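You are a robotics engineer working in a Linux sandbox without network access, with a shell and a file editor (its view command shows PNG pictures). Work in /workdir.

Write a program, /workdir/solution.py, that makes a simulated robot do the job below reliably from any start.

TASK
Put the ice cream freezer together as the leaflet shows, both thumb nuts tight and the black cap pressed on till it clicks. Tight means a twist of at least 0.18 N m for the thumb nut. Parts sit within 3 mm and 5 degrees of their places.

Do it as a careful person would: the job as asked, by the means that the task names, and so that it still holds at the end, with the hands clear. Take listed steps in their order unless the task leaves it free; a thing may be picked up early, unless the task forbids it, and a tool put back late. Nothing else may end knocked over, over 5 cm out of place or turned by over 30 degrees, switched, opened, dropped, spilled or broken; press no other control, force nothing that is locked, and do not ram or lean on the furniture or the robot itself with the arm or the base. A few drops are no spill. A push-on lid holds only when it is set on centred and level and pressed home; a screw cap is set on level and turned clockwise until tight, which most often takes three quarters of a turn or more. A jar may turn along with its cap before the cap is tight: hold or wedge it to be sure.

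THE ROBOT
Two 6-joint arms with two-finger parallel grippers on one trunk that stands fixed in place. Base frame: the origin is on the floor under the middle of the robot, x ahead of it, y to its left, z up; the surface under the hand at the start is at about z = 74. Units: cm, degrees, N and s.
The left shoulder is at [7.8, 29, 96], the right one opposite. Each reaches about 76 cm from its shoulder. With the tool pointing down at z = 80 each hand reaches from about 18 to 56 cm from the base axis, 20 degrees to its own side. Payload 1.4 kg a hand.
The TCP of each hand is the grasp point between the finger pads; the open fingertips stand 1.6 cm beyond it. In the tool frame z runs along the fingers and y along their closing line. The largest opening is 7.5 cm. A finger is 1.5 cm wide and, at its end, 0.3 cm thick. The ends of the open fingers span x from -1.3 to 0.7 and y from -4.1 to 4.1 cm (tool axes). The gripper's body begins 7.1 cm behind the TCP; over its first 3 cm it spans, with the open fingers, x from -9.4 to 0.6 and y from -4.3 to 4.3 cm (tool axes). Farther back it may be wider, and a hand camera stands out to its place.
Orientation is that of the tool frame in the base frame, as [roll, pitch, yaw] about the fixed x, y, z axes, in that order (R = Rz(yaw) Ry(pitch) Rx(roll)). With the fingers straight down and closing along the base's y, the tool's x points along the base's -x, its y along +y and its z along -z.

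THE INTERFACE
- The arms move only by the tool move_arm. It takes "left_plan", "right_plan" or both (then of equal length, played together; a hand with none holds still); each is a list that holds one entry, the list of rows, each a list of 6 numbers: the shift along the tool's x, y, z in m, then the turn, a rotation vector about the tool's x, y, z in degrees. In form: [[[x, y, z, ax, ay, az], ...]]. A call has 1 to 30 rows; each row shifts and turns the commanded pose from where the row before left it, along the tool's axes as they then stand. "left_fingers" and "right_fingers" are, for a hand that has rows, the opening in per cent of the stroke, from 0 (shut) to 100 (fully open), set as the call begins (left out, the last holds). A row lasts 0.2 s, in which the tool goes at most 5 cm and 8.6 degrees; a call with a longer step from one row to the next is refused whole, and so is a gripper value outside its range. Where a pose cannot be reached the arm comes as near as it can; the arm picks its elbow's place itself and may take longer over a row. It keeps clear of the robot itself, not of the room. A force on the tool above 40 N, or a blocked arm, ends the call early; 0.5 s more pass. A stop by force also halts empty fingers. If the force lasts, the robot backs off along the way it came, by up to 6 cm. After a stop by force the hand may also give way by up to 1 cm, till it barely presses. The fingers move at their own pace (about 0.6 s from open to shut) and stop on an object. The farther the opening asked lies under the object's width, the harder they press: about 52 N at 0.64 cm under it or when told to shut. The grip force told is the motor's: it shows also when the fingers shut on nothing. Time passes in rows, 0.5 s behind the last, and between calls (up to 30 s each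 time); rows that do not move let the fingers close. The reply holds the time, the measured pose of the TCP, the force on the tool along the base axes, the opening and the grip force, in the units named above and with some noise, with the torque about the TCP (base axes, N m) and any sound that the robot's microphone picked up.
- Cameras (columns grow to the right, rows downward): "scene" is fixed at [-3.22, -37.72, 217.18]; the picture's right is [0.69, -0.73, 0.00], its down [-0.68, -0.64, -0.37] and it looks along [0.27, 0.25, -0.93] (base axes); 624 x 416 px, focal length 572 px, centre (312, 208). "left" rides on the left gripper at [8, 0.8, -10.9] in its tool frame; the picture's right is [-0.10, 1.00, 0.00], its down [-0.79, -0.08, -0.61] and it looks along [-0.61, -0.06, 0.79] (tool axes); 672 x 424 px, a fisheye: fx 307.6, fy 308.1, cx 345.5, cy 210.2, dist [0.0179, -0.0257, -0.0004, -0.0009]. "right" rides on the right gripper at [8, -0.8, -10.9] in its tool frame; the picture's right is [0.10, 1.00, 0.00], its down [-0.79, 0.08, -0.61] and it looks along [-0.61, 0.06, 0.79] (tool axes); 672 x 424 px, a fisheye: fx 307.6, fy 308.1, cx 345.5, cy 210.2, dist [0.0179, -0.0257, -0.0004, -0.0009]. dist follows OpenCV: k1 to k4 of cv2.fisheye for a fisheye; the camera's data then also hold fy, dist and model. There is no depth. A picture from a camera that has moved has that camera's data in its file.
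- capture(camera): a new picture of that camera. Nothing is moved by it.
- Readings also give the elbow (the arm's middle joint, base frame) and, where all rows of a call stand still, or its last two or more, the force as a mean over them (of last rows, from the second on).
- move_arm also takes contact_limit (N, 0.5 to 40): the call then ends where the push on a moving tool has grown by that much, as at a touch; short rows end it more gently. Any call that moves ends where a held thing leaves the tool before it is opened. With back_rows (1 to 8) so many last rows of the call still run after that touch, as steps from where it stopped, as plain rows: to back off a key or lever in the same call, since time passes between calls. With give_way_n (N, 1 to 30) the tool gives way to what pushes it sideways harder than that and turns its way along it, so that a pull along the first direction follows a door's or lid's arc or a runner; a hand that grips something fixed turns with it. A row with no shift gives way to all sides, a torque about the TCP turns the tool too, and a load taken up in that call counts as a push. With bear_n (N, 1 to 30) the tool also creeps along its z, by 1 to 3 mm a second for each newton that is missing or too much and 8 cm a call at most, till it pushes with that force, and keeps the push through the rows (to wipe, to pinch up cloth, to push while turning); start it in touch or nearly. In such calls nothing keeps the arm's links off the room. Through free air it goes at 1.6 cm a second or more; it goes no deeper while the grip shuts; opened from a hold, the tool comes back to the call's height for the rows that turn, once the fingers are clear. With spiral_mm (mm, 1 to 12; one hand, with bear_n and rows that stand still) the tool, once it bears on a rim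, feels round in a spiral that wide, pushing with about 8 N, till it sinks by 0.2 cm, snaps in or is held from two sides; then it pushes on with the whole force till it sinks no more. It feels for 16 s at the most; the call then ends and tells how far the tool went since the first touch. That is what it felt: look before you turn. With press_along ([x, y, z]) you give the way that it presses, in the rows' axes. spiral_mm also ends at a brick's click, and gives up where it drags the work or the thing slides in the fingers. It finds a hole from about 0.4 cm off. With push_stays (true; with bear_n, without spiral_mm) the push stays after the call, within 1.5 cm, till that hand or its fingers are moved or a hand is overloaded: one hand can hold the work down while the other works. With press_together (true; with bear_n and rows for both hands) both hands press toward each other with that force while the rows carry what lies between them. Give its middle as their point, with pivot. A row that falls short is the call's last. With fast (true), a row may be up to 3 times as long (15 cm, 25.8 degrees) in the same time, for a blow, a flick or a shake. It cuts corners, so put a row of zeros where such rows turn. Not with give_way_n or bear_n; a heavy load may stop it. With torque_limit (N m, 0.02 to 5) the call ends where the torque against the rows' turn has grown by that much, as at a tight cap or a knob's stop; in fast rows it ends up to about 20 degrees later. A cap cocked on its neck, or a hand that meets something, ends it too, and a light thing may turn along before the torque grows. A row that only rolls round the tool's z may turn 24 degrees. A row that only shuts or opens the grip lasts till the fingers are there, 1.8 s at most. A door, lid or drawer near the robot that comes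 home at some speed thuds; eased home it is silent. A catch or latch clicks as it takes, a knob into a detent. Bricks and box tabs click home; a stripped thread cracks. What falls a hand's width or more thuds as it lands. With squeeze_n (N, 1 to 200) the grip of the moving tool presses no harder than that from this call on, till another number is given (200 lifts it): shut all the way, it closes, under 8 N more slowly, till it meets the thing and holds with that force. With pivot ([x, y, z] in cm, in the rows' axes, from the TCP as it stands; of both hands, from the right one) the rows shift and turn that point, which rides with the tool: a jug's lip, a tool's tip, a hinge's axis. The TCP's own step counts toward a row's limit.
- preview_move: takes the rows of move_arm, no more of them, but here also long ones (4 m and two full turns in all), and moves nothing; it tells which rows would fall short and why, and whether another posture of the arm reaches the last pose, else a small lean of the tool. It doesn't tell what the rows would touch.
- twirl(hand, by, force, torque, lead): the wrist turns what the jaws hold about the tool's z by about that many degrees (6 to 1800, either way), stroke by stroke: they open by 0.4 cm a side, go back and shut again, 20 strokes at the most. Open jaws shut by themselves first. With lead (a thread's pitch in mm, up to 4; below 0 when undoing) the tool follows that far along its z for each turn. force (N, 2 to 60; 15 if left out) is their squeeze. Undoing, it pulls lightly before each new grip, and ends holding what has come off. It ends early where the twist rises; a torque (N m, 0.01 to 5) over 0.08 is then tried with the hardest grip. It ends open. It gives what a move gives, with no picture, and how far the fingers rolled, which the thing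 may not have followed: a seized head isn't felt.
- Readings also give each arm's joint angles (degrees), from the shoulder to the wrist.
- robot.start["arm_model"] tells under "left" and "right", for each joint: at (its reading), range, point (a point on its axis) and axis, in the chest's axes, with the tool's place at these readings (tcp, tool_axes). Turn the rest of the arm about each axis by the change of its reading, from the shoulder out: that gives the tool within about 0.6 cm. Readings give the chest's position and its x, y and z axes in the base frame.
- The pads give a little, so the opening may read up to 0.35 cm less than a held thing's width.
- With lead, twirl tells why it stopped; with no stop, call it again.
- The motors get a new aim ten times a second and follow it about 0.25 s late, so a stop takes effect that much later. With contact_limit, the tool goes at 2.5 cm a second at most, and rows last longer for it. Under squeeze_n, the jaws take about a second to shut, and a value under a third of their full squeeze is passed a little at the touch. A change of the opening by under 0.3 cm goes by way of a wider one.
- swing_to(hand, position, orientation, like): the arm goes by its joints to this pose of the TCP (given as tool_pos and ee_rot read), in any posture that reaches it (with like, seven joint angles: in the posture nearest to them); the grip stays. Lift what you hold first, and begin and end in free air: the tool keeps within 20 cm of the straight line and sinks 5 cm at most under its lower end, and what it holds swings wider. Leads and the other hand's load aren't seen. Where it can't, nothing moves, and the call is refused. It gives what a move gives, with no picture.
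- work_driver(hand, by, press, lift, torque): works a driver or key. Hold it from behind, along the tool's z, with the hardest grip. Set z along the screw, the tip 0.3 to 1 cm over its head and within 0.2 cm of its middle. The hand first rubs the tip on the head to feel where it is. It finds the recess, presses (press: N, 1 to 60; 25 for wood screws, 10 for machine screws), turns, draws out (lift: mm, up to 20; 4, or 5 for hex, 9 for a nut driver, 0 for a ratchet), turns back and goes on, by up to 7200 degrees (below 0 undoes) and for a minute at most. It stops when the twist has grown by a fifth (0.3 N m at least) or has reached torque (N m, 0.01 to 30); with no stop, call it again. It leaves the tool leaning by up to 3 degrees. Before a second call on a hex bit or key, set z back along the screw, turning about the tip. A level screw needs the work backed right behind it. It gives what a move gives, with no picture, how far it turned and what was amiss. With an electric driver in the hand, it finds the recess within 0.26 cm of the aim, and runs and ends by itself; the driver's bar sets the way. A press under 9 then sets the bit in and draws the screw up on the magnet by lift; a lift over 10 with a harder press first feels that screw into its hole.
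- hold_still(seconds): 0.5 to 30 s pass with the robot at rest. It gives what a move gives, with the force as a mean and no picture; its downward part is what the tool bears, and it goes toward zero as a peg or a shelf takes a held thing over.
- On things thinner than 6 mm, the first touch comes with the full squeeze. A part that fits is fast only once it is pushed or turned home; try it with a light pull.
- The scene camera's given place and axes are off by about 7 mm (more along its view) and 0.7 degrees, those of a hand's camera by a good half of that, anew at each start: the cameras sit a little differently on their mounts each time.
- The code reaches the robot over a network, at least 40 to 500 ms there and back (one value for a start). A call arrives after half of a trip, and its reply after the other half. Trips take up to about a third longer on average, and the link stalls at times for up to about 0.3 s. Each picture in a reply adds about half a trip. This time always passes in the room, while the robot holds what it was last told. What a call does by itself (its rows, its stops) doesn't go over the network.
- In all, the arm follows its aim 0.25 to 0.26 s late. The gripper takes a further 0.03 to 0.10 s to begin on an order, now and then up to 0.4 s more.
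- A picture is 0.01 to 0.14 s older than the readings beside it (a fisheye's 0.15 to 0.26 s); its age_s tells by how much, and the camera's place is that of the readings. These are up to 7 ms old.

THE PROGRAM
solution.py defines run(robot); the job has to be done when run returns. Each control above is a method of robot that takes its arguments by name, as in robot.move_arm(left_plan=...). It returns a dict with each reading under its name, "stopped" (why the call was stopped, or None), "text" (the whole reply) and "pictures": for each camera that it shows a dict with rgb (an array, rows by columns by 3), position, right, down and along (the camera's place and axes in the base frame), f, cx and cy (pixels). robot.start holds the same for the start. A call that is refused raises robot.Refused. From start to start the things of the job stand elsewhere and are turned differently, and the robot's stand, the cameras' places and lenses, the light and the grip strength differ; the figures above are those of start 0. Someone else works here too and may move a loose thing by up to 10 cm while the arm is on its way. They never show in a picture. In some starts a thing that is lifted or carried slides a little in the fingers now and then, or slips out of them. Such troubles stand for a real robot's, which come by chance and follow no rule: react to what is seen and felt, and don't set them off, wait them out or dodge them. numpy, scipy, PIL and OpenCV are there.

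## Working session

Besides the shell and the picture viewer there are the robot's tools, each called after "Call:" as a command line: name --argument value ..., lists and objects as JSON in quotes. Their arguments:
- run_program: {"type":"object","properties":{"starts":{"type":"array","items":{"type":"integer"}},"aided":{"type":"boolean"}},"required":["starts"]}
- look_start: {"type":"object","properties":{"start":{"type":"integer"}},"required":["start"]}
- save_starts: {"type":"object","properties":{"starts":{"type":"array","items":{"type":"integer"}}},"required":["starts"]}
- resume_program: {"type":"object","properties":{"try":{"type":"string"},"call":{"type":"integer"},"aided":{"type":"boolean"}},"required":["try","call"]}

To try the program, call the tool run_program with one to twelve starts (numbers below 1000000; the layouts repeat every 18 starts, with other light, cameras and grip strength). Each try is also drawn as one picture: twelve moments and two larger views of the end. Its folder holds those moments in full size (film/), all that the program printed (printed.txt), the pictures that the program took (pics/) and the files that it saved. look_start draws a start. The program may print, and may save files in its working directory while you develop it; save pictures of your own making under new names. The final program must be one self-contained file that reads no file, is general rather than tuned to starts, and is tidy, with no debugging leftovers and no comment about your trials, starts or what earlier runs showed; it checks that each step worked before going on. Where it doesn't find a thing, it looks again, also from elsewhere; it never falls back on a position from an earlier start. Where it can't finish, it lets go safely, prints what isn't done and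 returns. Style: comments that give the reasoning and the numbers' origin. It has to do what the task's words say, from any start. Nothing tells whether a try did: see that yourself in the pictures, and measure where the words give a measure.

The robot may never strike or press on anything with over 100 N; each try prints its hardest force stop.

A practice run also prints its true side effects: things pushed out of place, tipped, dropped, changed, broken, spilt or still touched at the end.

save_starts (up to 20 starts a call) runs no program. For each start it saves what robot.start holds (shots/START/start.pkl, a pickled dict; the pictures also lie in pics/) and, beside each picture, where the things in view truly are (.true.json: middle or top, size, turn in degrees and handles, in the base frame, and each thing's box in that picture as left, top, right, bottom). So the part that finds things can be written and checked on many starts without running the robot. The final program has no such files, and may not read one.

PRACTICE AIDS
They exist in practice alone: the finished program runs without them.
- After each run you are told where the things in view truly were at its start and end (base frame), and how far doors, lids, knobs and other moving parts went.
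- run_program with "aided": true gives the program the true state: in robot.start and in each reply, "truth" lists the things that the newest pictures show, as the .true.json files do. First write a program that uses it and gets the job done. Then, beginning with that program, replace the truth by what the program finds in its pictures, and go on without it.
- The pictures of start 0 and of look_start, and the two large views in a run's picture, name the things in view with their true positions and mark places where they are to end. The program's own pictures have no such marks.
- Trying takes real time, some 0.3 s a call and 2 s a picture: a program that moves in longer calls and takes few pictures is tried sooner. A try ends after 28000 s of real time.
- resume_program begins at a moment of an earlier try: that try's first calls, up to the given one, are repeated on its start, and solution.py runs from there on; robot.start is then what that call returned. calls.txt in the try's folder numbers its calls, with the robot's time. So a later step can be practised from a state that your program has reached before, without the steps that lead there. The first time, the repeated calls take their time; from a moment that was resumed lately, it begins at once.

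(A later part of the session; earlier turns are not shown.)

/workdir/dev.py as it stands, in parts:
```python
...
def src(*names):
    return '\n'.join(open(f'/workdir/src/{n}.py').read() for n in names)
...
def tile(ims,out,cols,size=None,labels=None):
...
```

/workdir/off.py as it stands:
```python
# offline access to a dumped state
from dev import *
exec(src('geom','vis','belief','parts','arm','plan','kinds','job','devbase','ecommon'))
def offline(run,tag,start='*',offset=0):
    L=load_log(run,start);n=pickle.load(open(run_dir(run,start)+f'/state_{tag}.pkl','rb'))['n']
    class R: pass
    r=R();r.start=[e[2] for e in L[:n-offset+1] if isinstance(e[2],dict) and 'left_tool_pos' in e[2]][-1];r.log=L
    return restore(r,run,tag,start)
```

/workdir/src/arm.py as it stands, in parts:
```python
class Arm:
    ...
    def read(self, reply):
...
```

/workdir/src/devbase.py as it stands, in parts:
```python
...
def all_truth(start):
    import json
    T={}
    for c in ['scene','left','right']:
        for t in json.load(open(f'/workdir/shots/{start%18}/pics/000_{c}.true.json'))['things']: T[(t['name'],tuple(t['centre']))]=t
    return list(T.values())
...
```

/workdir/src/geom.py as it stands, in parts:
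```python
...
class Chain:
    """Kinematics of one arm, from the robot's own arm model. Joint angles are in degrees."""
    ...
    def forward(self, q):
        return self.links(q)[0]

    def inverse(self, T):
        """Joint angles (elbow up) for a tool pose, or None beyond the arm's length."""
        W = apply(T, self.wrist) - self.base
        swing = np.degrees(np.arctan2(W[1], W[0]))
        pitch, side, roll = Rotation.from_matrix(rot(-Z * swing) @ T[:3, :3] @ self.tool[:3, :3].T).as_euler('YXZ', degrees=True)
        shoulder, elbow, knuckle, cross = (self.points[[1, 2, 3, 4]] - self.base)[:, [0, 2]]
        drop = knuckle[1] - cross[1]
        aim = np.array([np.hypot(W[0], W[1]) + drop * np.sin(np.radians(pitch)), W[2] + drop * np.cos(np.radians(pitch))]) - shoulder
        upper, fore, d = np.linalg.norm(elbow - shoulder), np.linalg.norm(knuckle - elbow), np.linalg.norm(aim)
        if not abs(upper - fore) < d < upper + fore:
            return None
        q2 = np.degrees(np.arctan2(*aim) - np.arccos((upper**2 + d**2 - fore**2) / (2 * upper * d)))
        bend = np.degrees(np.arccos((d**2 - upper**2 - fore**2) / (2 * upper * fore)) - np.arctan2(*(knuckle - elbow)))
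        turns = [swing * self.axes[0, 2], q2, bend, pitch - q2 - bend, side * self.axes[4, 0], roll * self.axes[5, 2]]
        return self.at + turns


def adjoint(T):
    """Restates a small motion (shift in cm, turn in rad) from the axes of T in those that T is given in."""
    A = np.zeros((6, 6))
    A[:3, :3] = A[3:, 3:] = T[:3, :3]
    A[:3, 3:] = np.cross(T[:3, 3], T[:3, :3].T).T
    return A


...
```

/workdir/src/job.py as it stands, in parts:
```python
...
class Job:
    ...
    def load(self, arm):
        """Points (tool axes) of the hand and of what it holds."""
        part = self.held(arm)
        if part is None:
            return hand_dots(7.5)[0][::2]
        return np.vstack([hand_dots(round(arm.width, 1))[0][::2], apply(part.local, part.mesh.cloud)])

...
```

View /workdir/start0/pics/000_scene.png

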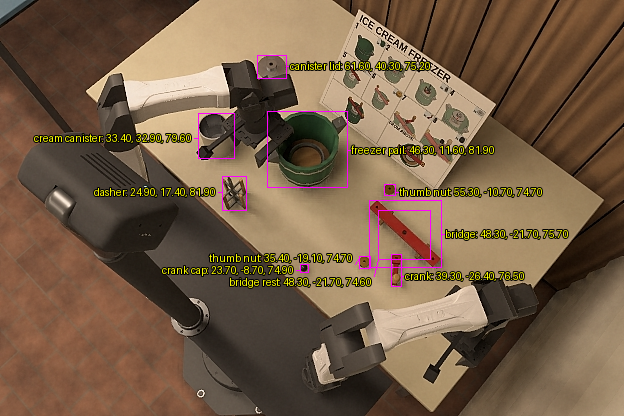

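View /workdir/start0/pics/000_left.png

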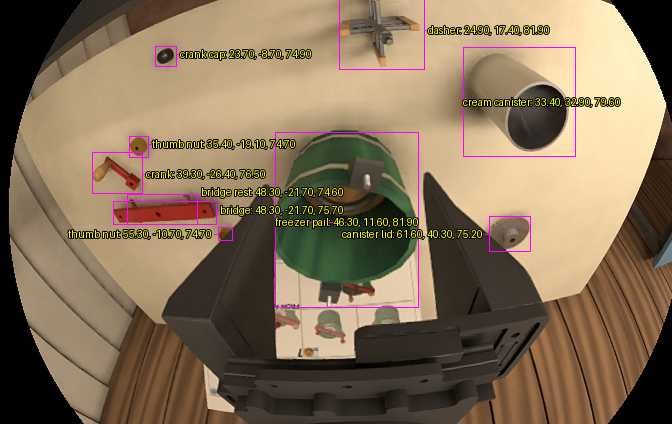

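```bash
cd /workdir && ls shots shots/0 shots/0/pics runs && python3 - <<'E'
import json,numpy as np
from dev import *
exec(src('geom','devbase'))
for s in range(18):
    if s==15: continue
    th=all_truth(s)
    print(s,' | '.join(f"{t['name'].split()[-1]} {t['centre'][0]:.0f},{t['centre'][1]:.0f},{t['yaw']:.0f}" for t in th))
print(json.dumps(all_truth(0))[:3000])
E
```

```text
runs:
002_start1
003_start0
004_start2
005_start2
006_start2
007_start2
008_start2
008_start5
009_start2
010_start2
011_start2
012_start2
013_start0
013_start3
014_start4
014_start7
015_start3
016_start3
017_start3
018_start3
019_start3
020_start3

shots:
0
1
10
11
12
13
14
16
17
2
3
4
5
6
7
8
9

shots/0:
pics
start.pkl

shots/0/pics:
000_left.json
000_left.png
000_left.true.json
000_right.json
000_right.png
000_right.true.json
000_scene.json
000_scene.png
000_scene.true.json
0 pail 46,12,-19 | canister 33,33,140 | dasher 25,17,-90 | lid 62,40,-155 | bridge 48,-22,-93 | crank 39,-26,-144 | nut 55,-11,-108 | nut 35,-19,13 | cap 24,-9,112 | rest 48,-22,-93
1 pail 49,16,-102 | canister 43,39,37 | dasher 48,55,158 | lid 31,39,-178 | bridge 57,-14,-109 | crank 43,-13,-180 | nut 66,12,66 | nut 35,-2,1 | cap 35,-9,-79 | rest 57,-14,-109
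2 pail 45,16,29 | canister 48,35,-105 | dasher 34,35,-85 | lid 45,52,-102 | bridge 51,-18,-92 | crank 59,-6,59 | nut 43,-14,65 | nut 36,-1,-130 | cap 44,-20,-126 | rest 51,-18,-92
3 pail 44,1,-94 | canister 56,29,-137 | dasher 24,8,-62 | lid 38,35,-92 | bridge 36,-30,-111 | crank 24,-9,-97 | nut 55,-29,-109 | nut 31,-8,133 | cap 24,-25,-177 | rest 36,-30,-111
4 pail 45,13,-96 | canister 62,26,9 | dasher 37,49,-97 | lid 54,44,-137 | bridge 49,-20,-71 | crank 62,-4,85 | nut 64,7,-72 | nut 32,12,76 | cap 51,-6,-44 | rest 49,-20,-71
5 pail 37,27,-168 | canister 31,50,-49 | dasher 59,30,-83 | lid 60,50,-71 | bridge 56,-7,-66 | crank 36,-19,-166 | nut 35,2,-174 | nut 35,7,133 | cap 51,11,-147 | rest 56,-7,-66
6 pail 41,18,-86 | canister 46,38,-39 | dasher 57,17,116 | lid 29,43,89 | bridge 55,-17,-91 | crank 33,1,-3 | nut 37,-8,104 | nut 25,-26,-34 | cap 27,14,55 | rest 55,-17,-91
7 pail 44,2,3 | canister 64,7,114 | dasher 49,25,-115 | lid 49,40,118 | bridge 63,-23,-90 | crank 38,-22,-51 | nut 55,-11,-150 | nut 54,-40,-168 | cap 52,-17,0 | rest 63,-23,-90
8 pail 54,19,135 | canister 54,53,144 | dasher 32,34,99 | lid 32,52,20 | bridge 56,-14,-80 | crank 30,12,-65 | nut 36,3,-105 | nut 46,0,112 | cap 37,-2,176
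9 pail 39,22,-179 | canister 63,15,-173 | dasher 26,41,-100 | lid 57,56,0 | bridge 52,-12,-102 | crank 36,-5,161 | nut 35,10,-165 | nut 40,4,165 | cap 56,3,-41 | rest 52,-12,-102
10 pail 44,15,-177 | canister 63,44,176 | dasher 51,41,-10 | lid 29,41,178 | bridge 52,-18,-91 | crank 62,-5,55 | nut 46,-13,-44 | nut 34,-26,-35 | cap 31,-0,-146 | rest 52,-18,-91
11 pail 44,22,78 | canister 69,22,-163 | dasher 44,46,-25 | lid 58,48,124 | bridge 56,-9,-90 | crank 46,3,-12 | nut 37,-15,-136 | nut 70,12,-113 | cap 47,-5,-154
12 pail 47,8,92 | canister 42,31,-95 | dasher 28,20,-132 | lid 42,44,-32 | bridge 42,-25,-78 | crank 32,5,124 | nut 26,-18,45 | nut 55,-8,-172 | cap 32,-27,-7 | rest 42,-25,-78
13 pail 56,6,74 | canister 41,42,99 | dasher 44,26,-177 | lid 58,30,8 | bridge 63,-23,-96 | crank 51,-18,44 | nut 39,10,-120 | nut 41,-1,-131 | cap 46,-12,-102
14 pail 54,20,-91 | canister 51,43,-2 | dasher 40,2,47 | lid 54,57,-35 | bridge 54,-17,-108 | crank 72,-18,-50 | nut 38,24,22 | nut 34,-16,-17 | cap 44,-20,80
16 pail 38,18,-98 | canister 56,39,-4 | dasher 31,38,99 | lid 47,57,-91 | bridge 47,-11,-111 | crank 50,3,180 | nut 55,14,107 | nut 24,6,-153 | cap 39,-15,89 | rest 47,-11,-111
17 pail 46,2,-91 | canister 50,26,105 | dasher 35,21,70 | lid 46,43,-171 | bridge 56,-23,-96 | crank 38,-28,-44 | nut 32,8,-10 | nut 32,1,167 | cap 38,-19,160 | rest 56,-23,-96
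[{"name": "freezer pail", "centre": [46.3, 11.6, 81.9], "size": [22.6, 17.2, 15.9], "yaw": -19.0, "tilt": 0, "foot_top_z": [74.0, 89.9], "box": [572, 209, 679, 337]}, {"name": "cream canister", "centre": [33.4, 32.9, 79.6], "size": [8.0, 8.0, 11.2], "yaw": 140.0, "tilt": 0, "foot_top_z": [74.0, 85.2], "box": [663, 182, 686, 240]}, {"name": "dasher", "centre": [24.9, 17.4, 81.9], "size": [7.0, 7.0, 15.8], "yaw": -90.0, "tilt": 0, "foot_top_z": [74.0, 89.8], "box": [652, 136, 686, 195]}, {"name": "canister lid", "centre": [61.6, 40.3, 75.2], "size": [8.5, 8.5, 2.4], "yaw": -155.0, "tilt": 0, "foot_top_z": [74.0, 76.3]}, {"name": "bridge", "centre": [48.3, -21.7, 75.7], "size": [22.6, 3.0, 0.9], "yaw": -93.0, "tilt": 0, "foot_top_z": [75.2, 76.1], "box": [418, 227, 540, 262]}, {"name": "crank", "centre": [39.3, -26.4, 76.5], "size": [8.0, 2.2, 5.0], "yaw": -144.0, "tilt": 0, "foot_top_z": [74.0, 79.0], "box": [461, 168, 490, 217]}, {"name": "thumb nut", "centre": [55.3, -10.7, 74.7], "size": [2.8, 2.8, 1.5], "yaw": -108.0, "tilt": 0, "foot_top_z": [74.0, 75.5], "box": [512, 264, 526, 279]}, {"name": "thumb nut", "centre": [35.4, -19.1, 74.7], "size": [2.8, 2.8, 1.5], "yaw": 13.0, "tilt": 0, "foot_top_z": [74.0, 75.5], "box": [515, 166, 534, 186]}, {"name": "crank cap", "centre": [23.7, -8.7, 74.9], "size": [1.9, 1.9, 1.8], "yaw": 112.0, "tilt": 0, "foot_top_z": [74.0, 75.8], "box": [587, 111, 604, 128]}, {"name": "bridge rest", "centre": [48.3, -21.7, 74.6], "size": [14.0, 5.0, 1.2], "yaw": -93.0, "tilt": 0, "foot_top_z": [74.0, 75.2], "box": [506, 230, 523, 256]}]
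```

```bash
cd /workdir && python3 - <<'E'
from dev import *
import cv2,numpy as np
ims=[]
for s in [1,2,3,4,5,6,7,8,9,10,11,12]:
    st=pickle.load(open(f'shots/{s}/start.pkl','rb'))
    p=st['pictures']['scene'];ims.append(p['rgb'][:,:,::-1].copy());print(s,np.round(p['position']),p['f'],p['rgb'].shape, np.round(st['chest position']), np.round(st['left_tool_pos']),np.round(st['right_tool_pos']))
tile(ims,'v/m.png',3,labels=[1,2,3,4,5,6,7,8,9,10,11,12])
E
```

```text
1 [ 29.  28. 185.] 503.3 (416, 624, 3) [-0. -0. 96.] [ 34.  25. 101.] [ 27.  -5. 101.]
2 [ 17.  28. 184.] 558.9 (416, 624, 3) [-0.  0. 96.] [ 29.  16. 101.] [ 30. -13. 101.]
3 [  5.   9. 180.] 571.5 (416, 624, 3) [ 0. -0. 96.] [ 31.  39. 101.] [ 30. -26. 101.]
4 [ 19.  18. 187.] 492.2 (416, 624, 3) [ 0. -0. 96.] [ 31.  24. 101.] [ 27.  -5. 101.]
5 [ -0.  31. 213.] 571.5 (416, 624, 3) [ 0. -0. 96.] [ 27.  29. 101.] [ 27.  -1. 101.]
6 [ 15.  26. 179.] 435.5 (416, 624, 3) [ 0. -0. 96.] [ 34.  26. 100.] [ 26.  -8. 101.]
7 [ -6. -66. 124.] 571.5 (416, 624, 3) [ 0. -0. 96.] [ 31.  13. 101.] [ 28. -17. 101.]
8 [ 23. -22. 187.] 519.1 (416, 624, 3) [ 0.  0. 96.] [ 31.  24. 101.] [ 29. -41. 100.]
9 [ 22.   8. 189.] 510.7 (416, 624, 3) [-0. -0. 96.] [ 28.  27. 101.] [ 40. -30.  88.]
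10 [  6.  45. 167.] 436.9 (416, 624, 3) [-0.  0. 96.] [ 24.  49. 100.] [ 26.  -9. 101.]
11 [ 25.   9. 188.] 428.5 (416, 624, 3) [ 0. -0. 96.] [ 31.  25. 101.] [ 29. -42. 100.]
12 [  2.  20. 179.] 445.0 (416, 624, 3) [ 0.  0. 96.] [ 28.  43. 100.] [ 28. -18. 101.]
```

View /workdir/v/m.png

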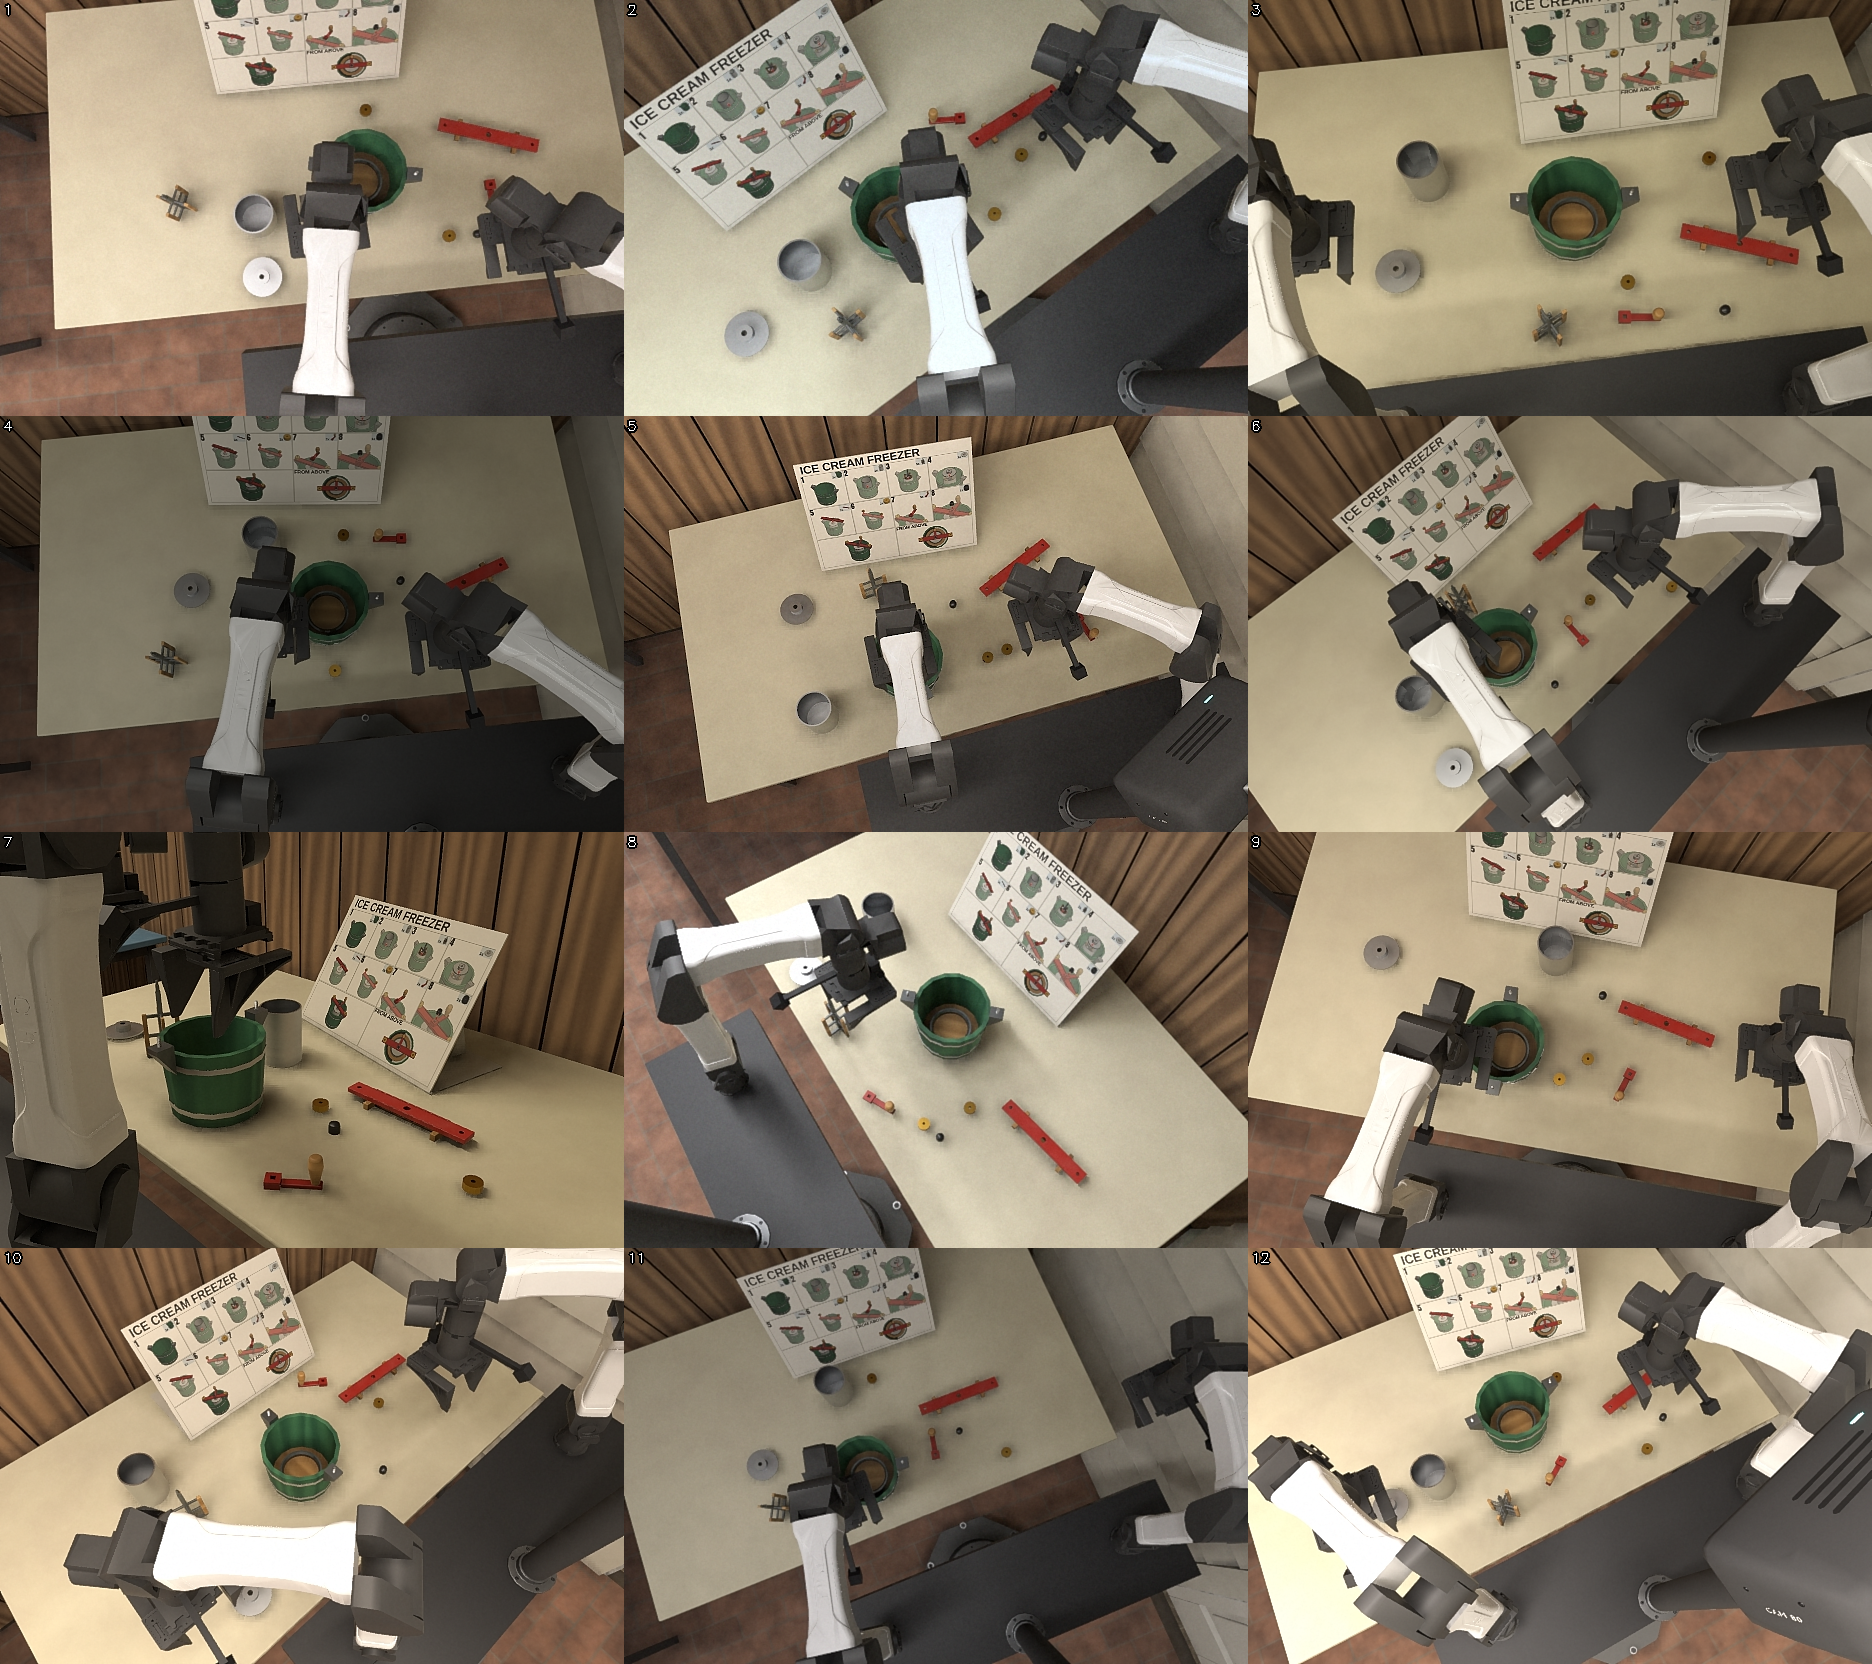

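```bash
cd /workdir && cat src/e6.py src/e7.py; for r in 016 017 018; do echo == $r; cut -c1-200 runs/${r}_start3/dbg.txt | tail -45; done; cat t22.py
```

```text
def main(robot,start):
    job,rig,P=setup(robot,start);A=rig.left
    job.park(rig.right)
    job.travel(A,pose([52,18,96],hand_down(-15,24)))
    c=A.chain.inverse(A.aim);q0=A.q.copy()
    for js in ([1],[2],[0,3,4,5]):
        out=[]
        for d in [.15]*14+[-.15]*22+[.15]*8:
            c[js]+=d;A.send([A.chain.forward(c)]);out.append(np.r_[c[js]-q0[js],A.q[js]-q0[js],(A.q-q0)[1:4]])
        out=np.array(out)
        for i,j in enumerate(js):
            print('joint',j+1);print(' cmd',out[:,i]);print(' dq ',np.diff(out[:,len(js)+i],prepend=out[0,len(js)+i]));print(' w  ',out[:,i]-out[:,len(js)+i])
        print('others',out[-1,-3:],out[:,-3:].std(0))
    r=rig.call('hold_still',seconds=5);print(A.q-q0)
    r=rig.call('hold_still',seconds=10);print(A.q-q0)
def rel(job,p,t=''):
    A=job.rig.left;T=inv(job.pail.pose())@p.pose();print(t,'#',job.rig.robot.n,'in pail',T[:3,3],'tilt',round(tilt_of(T),1),'yaw',round(yaw_of(T),1),'F',A.force,A.torque,'w',A.width,A.grip)
def main(robot,start):
    job,rig,P=restore(robot,10,'nut_held');p=P['nut'];A=rig.left
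    job.look(A,p);rel(job,p);tr(robot,'nut')
    R=p.pose()[:3,:3];at=lambda z,yaw=0:pose(apply(job.pail.pose(),[p.stud,0,z]),rot(Z*yaw)@rot(Z*yaw_of(pose(R=R))))@inv(p.local)
    for z in (16.2,15.8,15.4,15.0):
        A.glide(at(z),pace=.4,free=False);rel(job,p,z)
    job.look(A,p);rel(job,p);tr(robot,'nut')
    r=A.send([A.aim]*4,bear_n=6,spiral_mm=3,press_along=(A.reading[:3,:3].T@-Z).tolist());print(r['text'][:900]);rel(job,p,'spiral')
    job.look(A,p);rel(job,p);tr(robot,'nut')
    dump(job,'nut_on')
== 016
  see 178 right pail 587:0.83/0.4, nut 106:0.97/1.3
free # 178 in pail [ 9.93  0.02 15.45] tilt 0.7 yaw -74.3 F [5.3 1.8 1.6] [-0.03 -0.05 -0.07] w 3.62 0.0
      truth thumb nut [43.3, -8.8, 90.2] 102.0 0 [89.4, 90.9]
      truth thumb nut [30.9, -7.7, 74.7] 133.0 0 [74.0, 75.5]
shut right # 180 true [43.42 -8.3  91.49] err [ 0.01  0.11 -0.22] [-0.06  0.16  0.29] F [-2.5 -2.   0.1] [ 0.04 -0.04 -0.05] w 2.53 14.6
=== state shut6 at call 180
turned right # 181 true [43.58 -9.11 91.5 ] err [ 0.03  0.05 -0.21] [-0.36 -0.18  0.49] F [10.3  7.6  2.2] [-0.15  0.16  0.06] w 2.53 14.5
  see 184 right pail 578:0.81/0.4, nut 104:0.94/0.7
free # 184 in pail [ 9.93 -0.   15.41] tilt 0.6 yaw -75.2 F [ 2.6  0.5 -0.8] [-0.02 -0.01 -0.02] w 3.65 0.2
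      truth thumb nut [43.3, -8.8, 90.1] -33.0 0 [89.4, 90.9]
      truth thumb nut [30.9, -7.7, 74.7] 133.0 0 [74.0, 75.5]
shut right # 186 true [43.47 -8.23 91.74] err [0.07 0.19 0.06] [ 0.43 -0.35  0.07] F [4.9 3.1 1.3] [ 0.02  0.09 -0.08] w 2.53 14.0
=== state shut7 at call 186
turned right # 187 true [43.62 -9.19 91.69] err [ 0.08 -0.03  0.01] [-0.7 -0.4  0.5] F [5.8 3.7 0.8] [-0.1   0.    0.11] w 2.53 15.0
  see 190 right pail 588:0.80/0.4, nut 105:0.99/0.4
free # 190 in pail [ 9.93  0.   15.38] tilt 0.6 yaw -74.4 F [ 3.7  0.9 -0.3] [-0.02 -0.03 -0.05] w 3.62 0.1
      truth thumb nut [43.3, -8.8, 90.1] -168.0 0 [89.4, 90.9]
      truth thumb nut [30.9, -7.7, 74.7] 133.0 0 [74.0, 75.5]
shut right # 192 true [43.39 -8.37 91.83] err [-0.02  0.05  0.18] [-0.1  -0.02  0.13] F [-5.7 -4.  -0.4] [ 0.06 -0.07 -0.05] w 2.53 13.8
=== state shut8 at call 192
turned right # 193 true [43.55 -9.07 91.78] err [0.   0.09 0.13] [-0.37 -0.18  0.65] F [3.9 3.5 1.2] [-0.03  0.03  0.07] w 2.53 14.0
  see 196 right pail 583:0.80/0.8, nut 90:0.89/0.5
free # 196 in pail [ 9.93  0.01 15.34] tilt 0.6 yaw -71.8 F [6.2 2.8 0.7] [-0.06 -0.02 -0.04] w 3.65 0.0
      truth thumb nut [43.3, -8.8, 90.1] 57.0 0 [89.3, 90.8]
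      truth thumb nut [30.9, -7.7, 74.7] 133.0 0 [74.0, 75.5]
shut right # 198 true [43.44 -8.36 91.71] err [0.04 0.06 0.1 ] [ 0.1  -0.03  0.17] F [5.8 2.4 1.4] [-0.02  0.09 -0.05] w 2.53 13.8
=== state shut9 at call 198
turned right # 199 true [43.54 -9.08 91.63] err [-0.01  0.08  0.02] [-0.36 -0.43  0.64] F [6.3 4.3 0.5] [-0.13  0.08  0.11] w 2.53 14.4
  see 202 right pail 581:0.78/0.6, nut 94:0.96/0.5
free # 202 in pail [ 9.93  0.   15.3 ] tilt 0.7 yaw -73.0 F [ 2.8  1.7 -0.3] [ 0.03 -0.08 -0.07] w 3.65 0.0
      truth thumb nut [43.3, -8.8, 90.0] -77.0 0 [89.3, 90.8]
      truth thumb nut [30.9, -7.7, 74.7] 133.0 0 [74.0, 75.5]
shut right # 204 true [43.39 -8.33 91.6 ] err [-0.02  0.09  0.02] [ 0.23 -0.33  0.21] F [-0.3 -1.4  0.4] [ 0.03 -0.05 -0.02] w 2.53 14.6
=== state shut10 at call 204
turned right # 205 true [43.53 -9.08 91.57] err [-0.01  0.07 -0.  ] [-0.35 -0.07  0.63] F [6.1 3.4 0.4] [-0.09  0.06  0.08] w 2.53 14.4
  see 208 right pail 575:0.80/0.3, nut 92:0.89/0.7
free # 208 in pail [ 9.93 -0.   15.25] tilt 0.7 yaw -70.2 F [ 1.   0.3 -1.8] [ 0.02 -0.08 -0.05] w 3.65 0.1
      truth thumb nut [43.2, -8.8, 90.0] 148.0 0 [89.2, 90.7]
      truth thumb nut [30.9, -7.7, 74.7] 133.0 0 [74.0, 75.5]
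shut right # 210 true [43.45 -8.16 91.59] err [0.04 0.26 0.08] [ 0.27 -0.07 -0.01] F [-1.5 -1.7  1.3] [0.06 0.11 0.  ] w 2.53 14.7
=== state shut11 at call 210
turned right # 211 true [43.65 -9.23 91.53] err [ 0.1  -0.08  0.01] [-0.44 -0.48  0.63] F [3.8 2.8 0.7] [ 0.02 -0.1   0.07] w 2.53 14.4
=== state stopped at call 211
      truth thumb nut [43.2, -8.8, 90.0] 13.0 0 [89.2, 90.7]
      truth thumb nut [30.9, -7.7, 74.7] 133.0 0 [74.0, 75.5]
== 017
      truth thumb nut [30.9, -7.7, 74.7] 133.0 0 [74.0, 75.5]
turned right # 263 true [43.61 -8.31 91.08] err [ 0.02 -0.07 -0.15] [-0.38 -0.08  2.15] F [-0.6 -1.3  0.3] [0.02 0.35 0.33] w 2.5 52.9
      about the nut 0.32952868075071434 q6 -28.216829231912104
      truth thumb nut [43.2, -8.8, 89.8] -57.0 0 [89.1, 90.6]
      truth thumb nut [30.9, -7.7, 74.7] 133.0 0 [74.0, 75.5]
turned right # 265 true [43.62 -8.32 91.09] err [ 0.02 -0.07 -0.14] [-0.45 -0.11  2.34] F [-0.4 -1.4  0.3] [0.09 0.37 0.38] w 2.5 53.3
      about the nut 0.3780661828391307 q6 -26.95439582585519
      truth thumb nut [43.2, -8.8, 89.8] -58.0 0 [89.1, 90.6]
      truth thumb nut [30.9, -7.7, 74.7] 133.0 0 [74.0, 75.5]
turned right # 267 true [43.64 -8.32 91.08] err [ 0.02 -0.06 -0.15] [-0.38 -0.11  2.34] F [-2.3 -2.5 -0.1] [0.   0.25 0.37] w 2.5 53.1
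      about the nut 0.37384883093745935 q6 -25.541557439639373
      truth thumb nut [43.2, -8.8, 89.8] -59.0 0 [89.1, 90.6]
      truth thumb nut [30.9, -7.7, 74.7] 133.0 0 [74.0, 75.5]
turned right # 269 true [43.63 -8.33 91.09] err [-0.   -0.07 -0.14] [-0.51 -0.23  2.61] F [-5.1 -3.6 -0.2] [0.05 0.37 0.42] w 2.5 52.7
      about the nut 0.43420603264287655 q6 -24.328686136609477
      truth thumb nut [43.2, -8.8, 89.8] -60.0 0 [89.1, 90.6]
      truth thumb nut [30.9, -7.7, 74.7] 133.0 0 [74.0, 75.5]
turned right # 271 true [43.64 -8.33 91.08] err [-0.01 -0.06 -0.15] [-0.69 -0.04  2.61] F [-2.6 -2.2 -0.3] [0.02 0.37 0.39] w 2.5 53.0
      about the nut 0.3959424904692068 q6 -22.883149245670648
      truth thumb nut [43.2, -8.8, 89.8] -60.0 0 [89.1, 90.6]
      truth thumb nut [30.9, -7.7, 74.7] 133.0 0 [74.0, 75.5]
turned right # 273 true [43.67 -8.32 91.11] err [ 0.01 -0.04 -0.12] [-0.6  -0.18  2.7 ] F [1.4 0.8 0. ] [0.06 0.43 0.43] w 2.5 52.7
      about the nut 0.42576236399876555 q6 -21.53796313062228
      truth thumb nut [43.2, -8.8, 89.8] -61.0 0 [89.1, 90.6]
      truth thumb nut [30.9, -7.7, 74.7] 133.0 0 [74.0, 75.5]
turned right # 275 true [43.68 -8.33 91.12] err [ 0.   -0.05 -0.11] [-0.61 -0.13  3.01] F [-1.9 -0.9 -3. ] [0.01 0.37 0.47] w 2.5 52.8
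      about the nut 0.4760713118699047 q6 -20.40954167065937
      truth thumb nut [43.2, -8.8, 89.8] -62.0 0 [89.1, 90.6]
      truth thumb nut [30.9, -7.7, 74.7] 133.0 0 [74.0, 75.5]
turned right # 277 true [43.71 -8.32 91.11] err [ 0.02 -0.03 -0.12] [-0.62 -0.2   2.89] F [ 2.  -0.2 -0.8] [0.08 0.38 0.44] w 2.5 52.7
      about the nut 0.42947915758131594 q6 -18.86461351040735
      truth thumb nut [43.2, -8.8, 89.8] -63.0 0 [89.1, 90.6]
      truth thumb nut [30.9, -7.7, 74.7] 133.0 0 [74.0, 75.5]
turned right # 279 true [43.71 -8.33 91.12] err [ 0.01 -0.02 -0.11] [-0.56 -0.22  3.2 ] F [ 1.7  0.  -0.6] [0.06 0.44 0.54] w 2.5 52.5
      about the nut 0.5316973245256925 q6 -17.72679314286029
      truth thumb nut [43.2, -8.8, 89.8] -64.0 0 [89.1, 90.6]
      truth thumb nut [30.9, -7.7, 74.7] 133.0 0 [74.0, 75.5]
turned right # 281 true [43.71 -8.34 91.12] err [-0.01 -0.02 -0.11] [-0.64 -0.23  3.38] F [ 2.3  0.1 -0.8] [0.08 0.39 0.51] w 2.5 53.0
      about the nut 0.49938213474094995 q6 -16.462966293732475
      truth thumb nut [43.2, -8.8, 89.8] -65.0 0 [89.1, 90.6]
      truth thumb nut [30.9, -7.7, 74.7] 133.0 0 [74.0, 75.5]
turned right # 283 true [43.71 -8.35 91.11] err [-0.02 -0.02 -0.12] [-0.51 -0.19  3.8 ] F [-1.7 -1.1 -2.6] [0.02 0.3  0.57] w 2.5 52.4
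      about the nut 0.5738717412117436 q6 -15.466099394742162
      truth thumb nut [43.1, -8.8, 89.8] -66.0 0 [89.1, 90.6]
      truth thumb nut [30.9, -7.7, 74.7] 133.0 0 [74.0, 75.5]
== 018
  see 219 left pail 176:0.86/0.7, crank 176:0.94/0.6
at grip left # 222 true [24.59 -5.75 75.9 ] err [ 0.03 -0.03 -0.08] [-0.07  0.02  0.06] F [-2.4  1.8  1.4] [0.03 0.02 0.06] w 4.19 0.1
shut left # 223 true [24.79 -5.89 75.94] err [ 0.22 -0.17 -0.03] [-0.52 -0.19 -0.03] F [-2.3  1.9  2.5] [ 0.04 -0.03  0.09] w 2.08 53.1
  see 225 left pail 219:0.82/0.5, crank 147:0.94/0.6
lifted left # 225 true [24.64 -5.54 78.19]  F [-1.2  0.5 -3.8] [ 0.02 -0.04 -0.03] w 2.08 53.2
   in hand moved [-0.03 -0.    0.   -0.33  0.15 -1.  ]
      truth crank [24.2, -8.6, 78.7] -98.0 1 [76.1, 81.2]
TROUBLE the crank cannot be brought to its place
REFIND crank [ 24.6   -5.73  76.1   -0.    -0.   -98.  ]
PICK crank left cost 9.302712287074328 lean 24.0 at [24.65 -5.38 78.05]
  see 228 left pail 312:0.82/3.8, crank!! 201:0.18/2.4
TROUBLE the crank is not where it was
REFIND crank [  27.4    -5.71   73.6    -0.     -0.   -106.  ]
PICK crank left cost 8.546432470859287 lean 40.0 at [27.57 -5.11 75.9 ]
  see 231 left pail 234:0.79/2.3, crank!! 175:0.09/0.8
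TROUBLE the crank is not where it was
REFIND crank [  27.4    -5.71   73.6    -0.     -0.   -106.  ]
PICK crank left cost 8.552938211956693 lean 40.0 at [27.57 -5.11 75.9 ]
  see 234 left pail 247:0.73/0.8, crank!! 171:0.11/0.6
TROUBLE the crank is not where it was
REFIND crank [  27.4    -5.71   73.6    -0.     -0.   -106.  ]
      truth crank [26.6, -8.5, 75.2] -106.0 85 [73.6, 76.8]
Traceback (most recent call last):
  File "solution.py", line 1279, in run
    try: main(rec,start_no())
         ~~~~^^^^^^^^^^^^^^^^
  File "solution.py", line 1316, in main
    p=P['crank'];A,home=carry(job,p);dump(job,'crank_held')
                        ~~~~~^^^^^^^
  File "solution.py", line 1305, in carry
    try: home=job.lower(p);tr(job.rig.robot,p.name,'dasher');return A,home
              ~~~~~~~~~^^^
  File "solution.py", line 1104, in lower
    tool, _ = self.best_pose(arm, choices, lift_of(kind), kind.width + 1, self.obstacles(self.named('bridge')) if part.name == 'nut' else self.obstacles())
              ~~~~~~~~~~~~~~^^^^^^^^^^^^^^^^^^^^^^^^^^^^^^^^^^^^^^^^^^^^^^^^^^^^^^^^^^^^^^^^^^^^^^^^^^^^^^^^^^^^^^^^^^^^^^^^^^^^^^^^^^^^^^^^^^^^^^^^^^^^^^^
  File "solution.py", line 949, in best_pose
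    for cost, i in sorted((extra + self.strain(arm, T, lift), i) for i, (T, extra) in enumerate(choices)):
                   ~~~~~~^^^^^^^^^^^^^^^^^^^^^^^^^^^^^^^^^^^^^^^^^^^^^^^^^^^^^^^^^^^^^^^^^^^^^^^^^^^^^^^^
  File "solution.py", line 949, in <genexpr>
    for cost, i in sorted((extra + self.strain(arm, T, lift), i) for i, (T, extra) in enumerate(choices)):
                                   ~~~~~~~~~~~^^^^^^^^^^^^^^
  File "solution.py", line 938, in strain
    slack = arm.slack(T)
            ^^^^^^^^^
AttributeError: 'NoneType' object has no attribute 'slack'
from off import *
D=pickle.load(open('v/cams.pkl','rb'))[::2]
for s in range(18):
    if s==15: continue
    st=pickle.load(open(f'shots/{s}/start.pkl','rb'))
    class R: start=st;n=0
    note=lambda *a:None
    job,rig,P=setup(R,s)
    for A in rig.arms:
        v=rig.view(A,st['pictures'][A.side]);D.append(dict(start=s,view=v,C=A.camera.pose()))
S={};rng=np.random.default_rng(0)
for d in D:
    v=d.get('view')
    if v is None: v=View(dict(d['pic'],rgb=cv2.imdecode(d['pic']['rgb'],1)));v.free=np.unpackbits(d['free'])[:v.free.size].reshape(v.free.shape)
    th=all_truth(d['start']);C=d['C'];B=[(n,KINDS[n].mesh,inv(C)@T) for n in TN for T in true_poses(th,n)]
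    L=np.log(cv2.GaussianBlur(v.tone,(0,0),.8)+6);f=np.dstack([L[...,0]-L[...,1],L[...,2]-L[...,1],L.mean(2)])
    g=np.c_[rng.uniform(25,62,1500),rng.uniform(-40,50,1500),np.full(1500,74)];Q=apply(inv(C),g);u=v.project(Q);ok=v.usable(u)&(Q[:,2]>0)&np.isinf(first_hit(unit(Q),[b[1:] for b in B]))
    if ok.sum()<50: continue
    t=sample(f,u[ok]);t0=np.median(t,0);S.setdefault('table',[]).append(t-t0);S.setdefault('t0',[]).append(t0[None])
    for n,m,T in B:
        if apply(T,m.middle)[2]<5: continue
        a,b,c=m.points[m.faces].transpose(1,0,2);ar=np.linalg.norm(np.cross(b-a,c-a),axis=1);k=rng.choice(len(ar),250,p=ar/ar.sum());w=rng.dirichlet([1,1,1],250)
        Q=apply(T,a[k]*w[:,:1]+b[k]*w[:,1:2]+c[k]*w[:,2:]);u=v.project(Q)
        core=cv2.erode(shadow(v,m,T),np.ones((5,5),np.uint8))
        ok=v.usable(u)&(first_hit(unit(Q),[x[1:] for x in B])>np.linalg.norm(Q,axis=1)-.05)&(sample(core,u)>0)
        for p in set(m.paints[k[ok]]): S.setdefault(n+' '+p,[]).append(sample(f,u[ok&(m.paints[k]==p)])-t0)
for k,x in sorted(S.items()):
    x=np.vstack(x);print(f'{k:16s}',len(x),*[np.percentile(x[:,i],[2,15,50,85,98]) for i in range(3)])
```

```bash
cd /workdir && mkdir -p old && cp -r src old/src_a && python3 - <<'E'
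import re
s=open('src/geom.py').read()
old=s[s.index('    def inverse(self, T):'):s.index('def adjoint(T):')]
new='''    def inverse(self, T):
        """Joint angles (elbow up) for one tool pose or many; not a number beyond the arm's length."""
        x, y, z = np.moveaxis(T[..., :3, :3] @ self.wrist + T[..., :3, 3] - self.base, -1, 0)
        swing = np.arctan2(y, x)
        R, c, s = T[..., :3, :3] @ self.tool[:3, :3].T, np.cos(swing)[..., None], np.sin(swing)[..., None]
        ahead, across = c * R[..., 0, :] + s * R[..., 1, :], c * R[..., 1, :] - s * R[..., 0, :]
        pitch, side = np.arctan2(ahead[..., 2], R[..., 2, 2]), -np.arcsin(np.clip(across[..., 2], -1, 1))
        roll = np.arctan2(across[..., 0], across[..., 1])
        shoulder, elbow, knuckle, cross = (self.points[[1, 2, 3, 4]] - self.base)[:, [0, 2]]
        drop = knuckle[1] - cross[1]
        out, up = np.hypot(x, y) + drop * np.sin(pitch) - shoulder[0], z + drop * np.cos(pitch) - shoulder[1]
        upper, fore, d = np.linalg.norm(elbow - shoulder), np.linalg.norm(knuckle - elbow), np.hypot(out, up)
        d = np.where((abs(upper - fore) < d) & (d < upper + fore), d, np.nan)
        lift = np.arctan2(out, up) - np.arccos((upper**2 + d**2 - fore**2) / (2 * upper * d))
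        bend = np.arccos((d**2 - upper**2 - fore**2) / (2 * upper * fore)) - np.arctan2(*(knuckle - elbow))
        turns = [swing * self.axes[0, 2], lift, bend, pitch - lift - bend, side * self.axes[4, 0], roll * self.axes[5, 2]]
        return self.at + np.degrees(np.stack(turns, axis=-1))


'''
open('src/geom.py','w').write(s.replace(old,new))
E
python3 - <<'E'
from dev import *
exec(src('geom'))
st=pickle.load(open('shots/0/start.pkl','rb'))
c=Chain(st['arm_model']['left'],np.array(st['chest position']))
rng=np.random.default_rng(0)
Q=np.array([30,10,80,40,90,0])+rng.uniform(-35,35,(200,6))
T=np.array([c.forward(q) for q in Q]);print(np.nanmax(np.abs(c.inverse(T)-Q)),np.abs(c.inverse(T[0])-Q[0]).max())
t=time.time();[c.inverse(x) for x in T];print((time.time()-t)/200)
print(c.points,c.axes,c.wrist,c.tool)
print({k:(v if k!='rgb' else 0) for k,v in st['pictures']['scene'].items()})
E
```

```text
0.060508062168509014 0.039997809011680374
7.067561149597168e-05
[[  6.          29.99        91.9       ]
 [  8.00479348  29.99        95.99      ]
 [  7.99886299  29.99       122.39159398]
 [ 32.50179857  29.99       128.38488472]
 [ 36.45183571  29.99       120.98419519]
 [ 32.49588902  29.99       117.45486711]] [[ 0.  0. -1.]
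 [ 0.  1.  0.]
 [ 0.  1.  0.]
 [ 0.  1.  0.]
 [ 1. -0. -0.]
 [ 0.  0.  1.]] [ -4.4003237    0.         -16.62939311] [[ -1.           0.          -0.          28.09556532]
 [  0.           1.          -0.          29.99      ]
 [  0.          -0.          -1.         104.35480208]
 [  0.           0.           0.           1.        ]]
{'position': array([ -3.22, -37.72, 217.18]), 'right': array([ 0.6864, -0.7272,  0.    ]), 'down': array([-0.6758, -0.6379, -0.3693]), 'along': array([ 0.2686,  0.2535, -0.9293]), 'f': 571.5, 'cx': 312.0, 'cy': 208.0, 'age_s': 0.028, 'rgb': 0}
```

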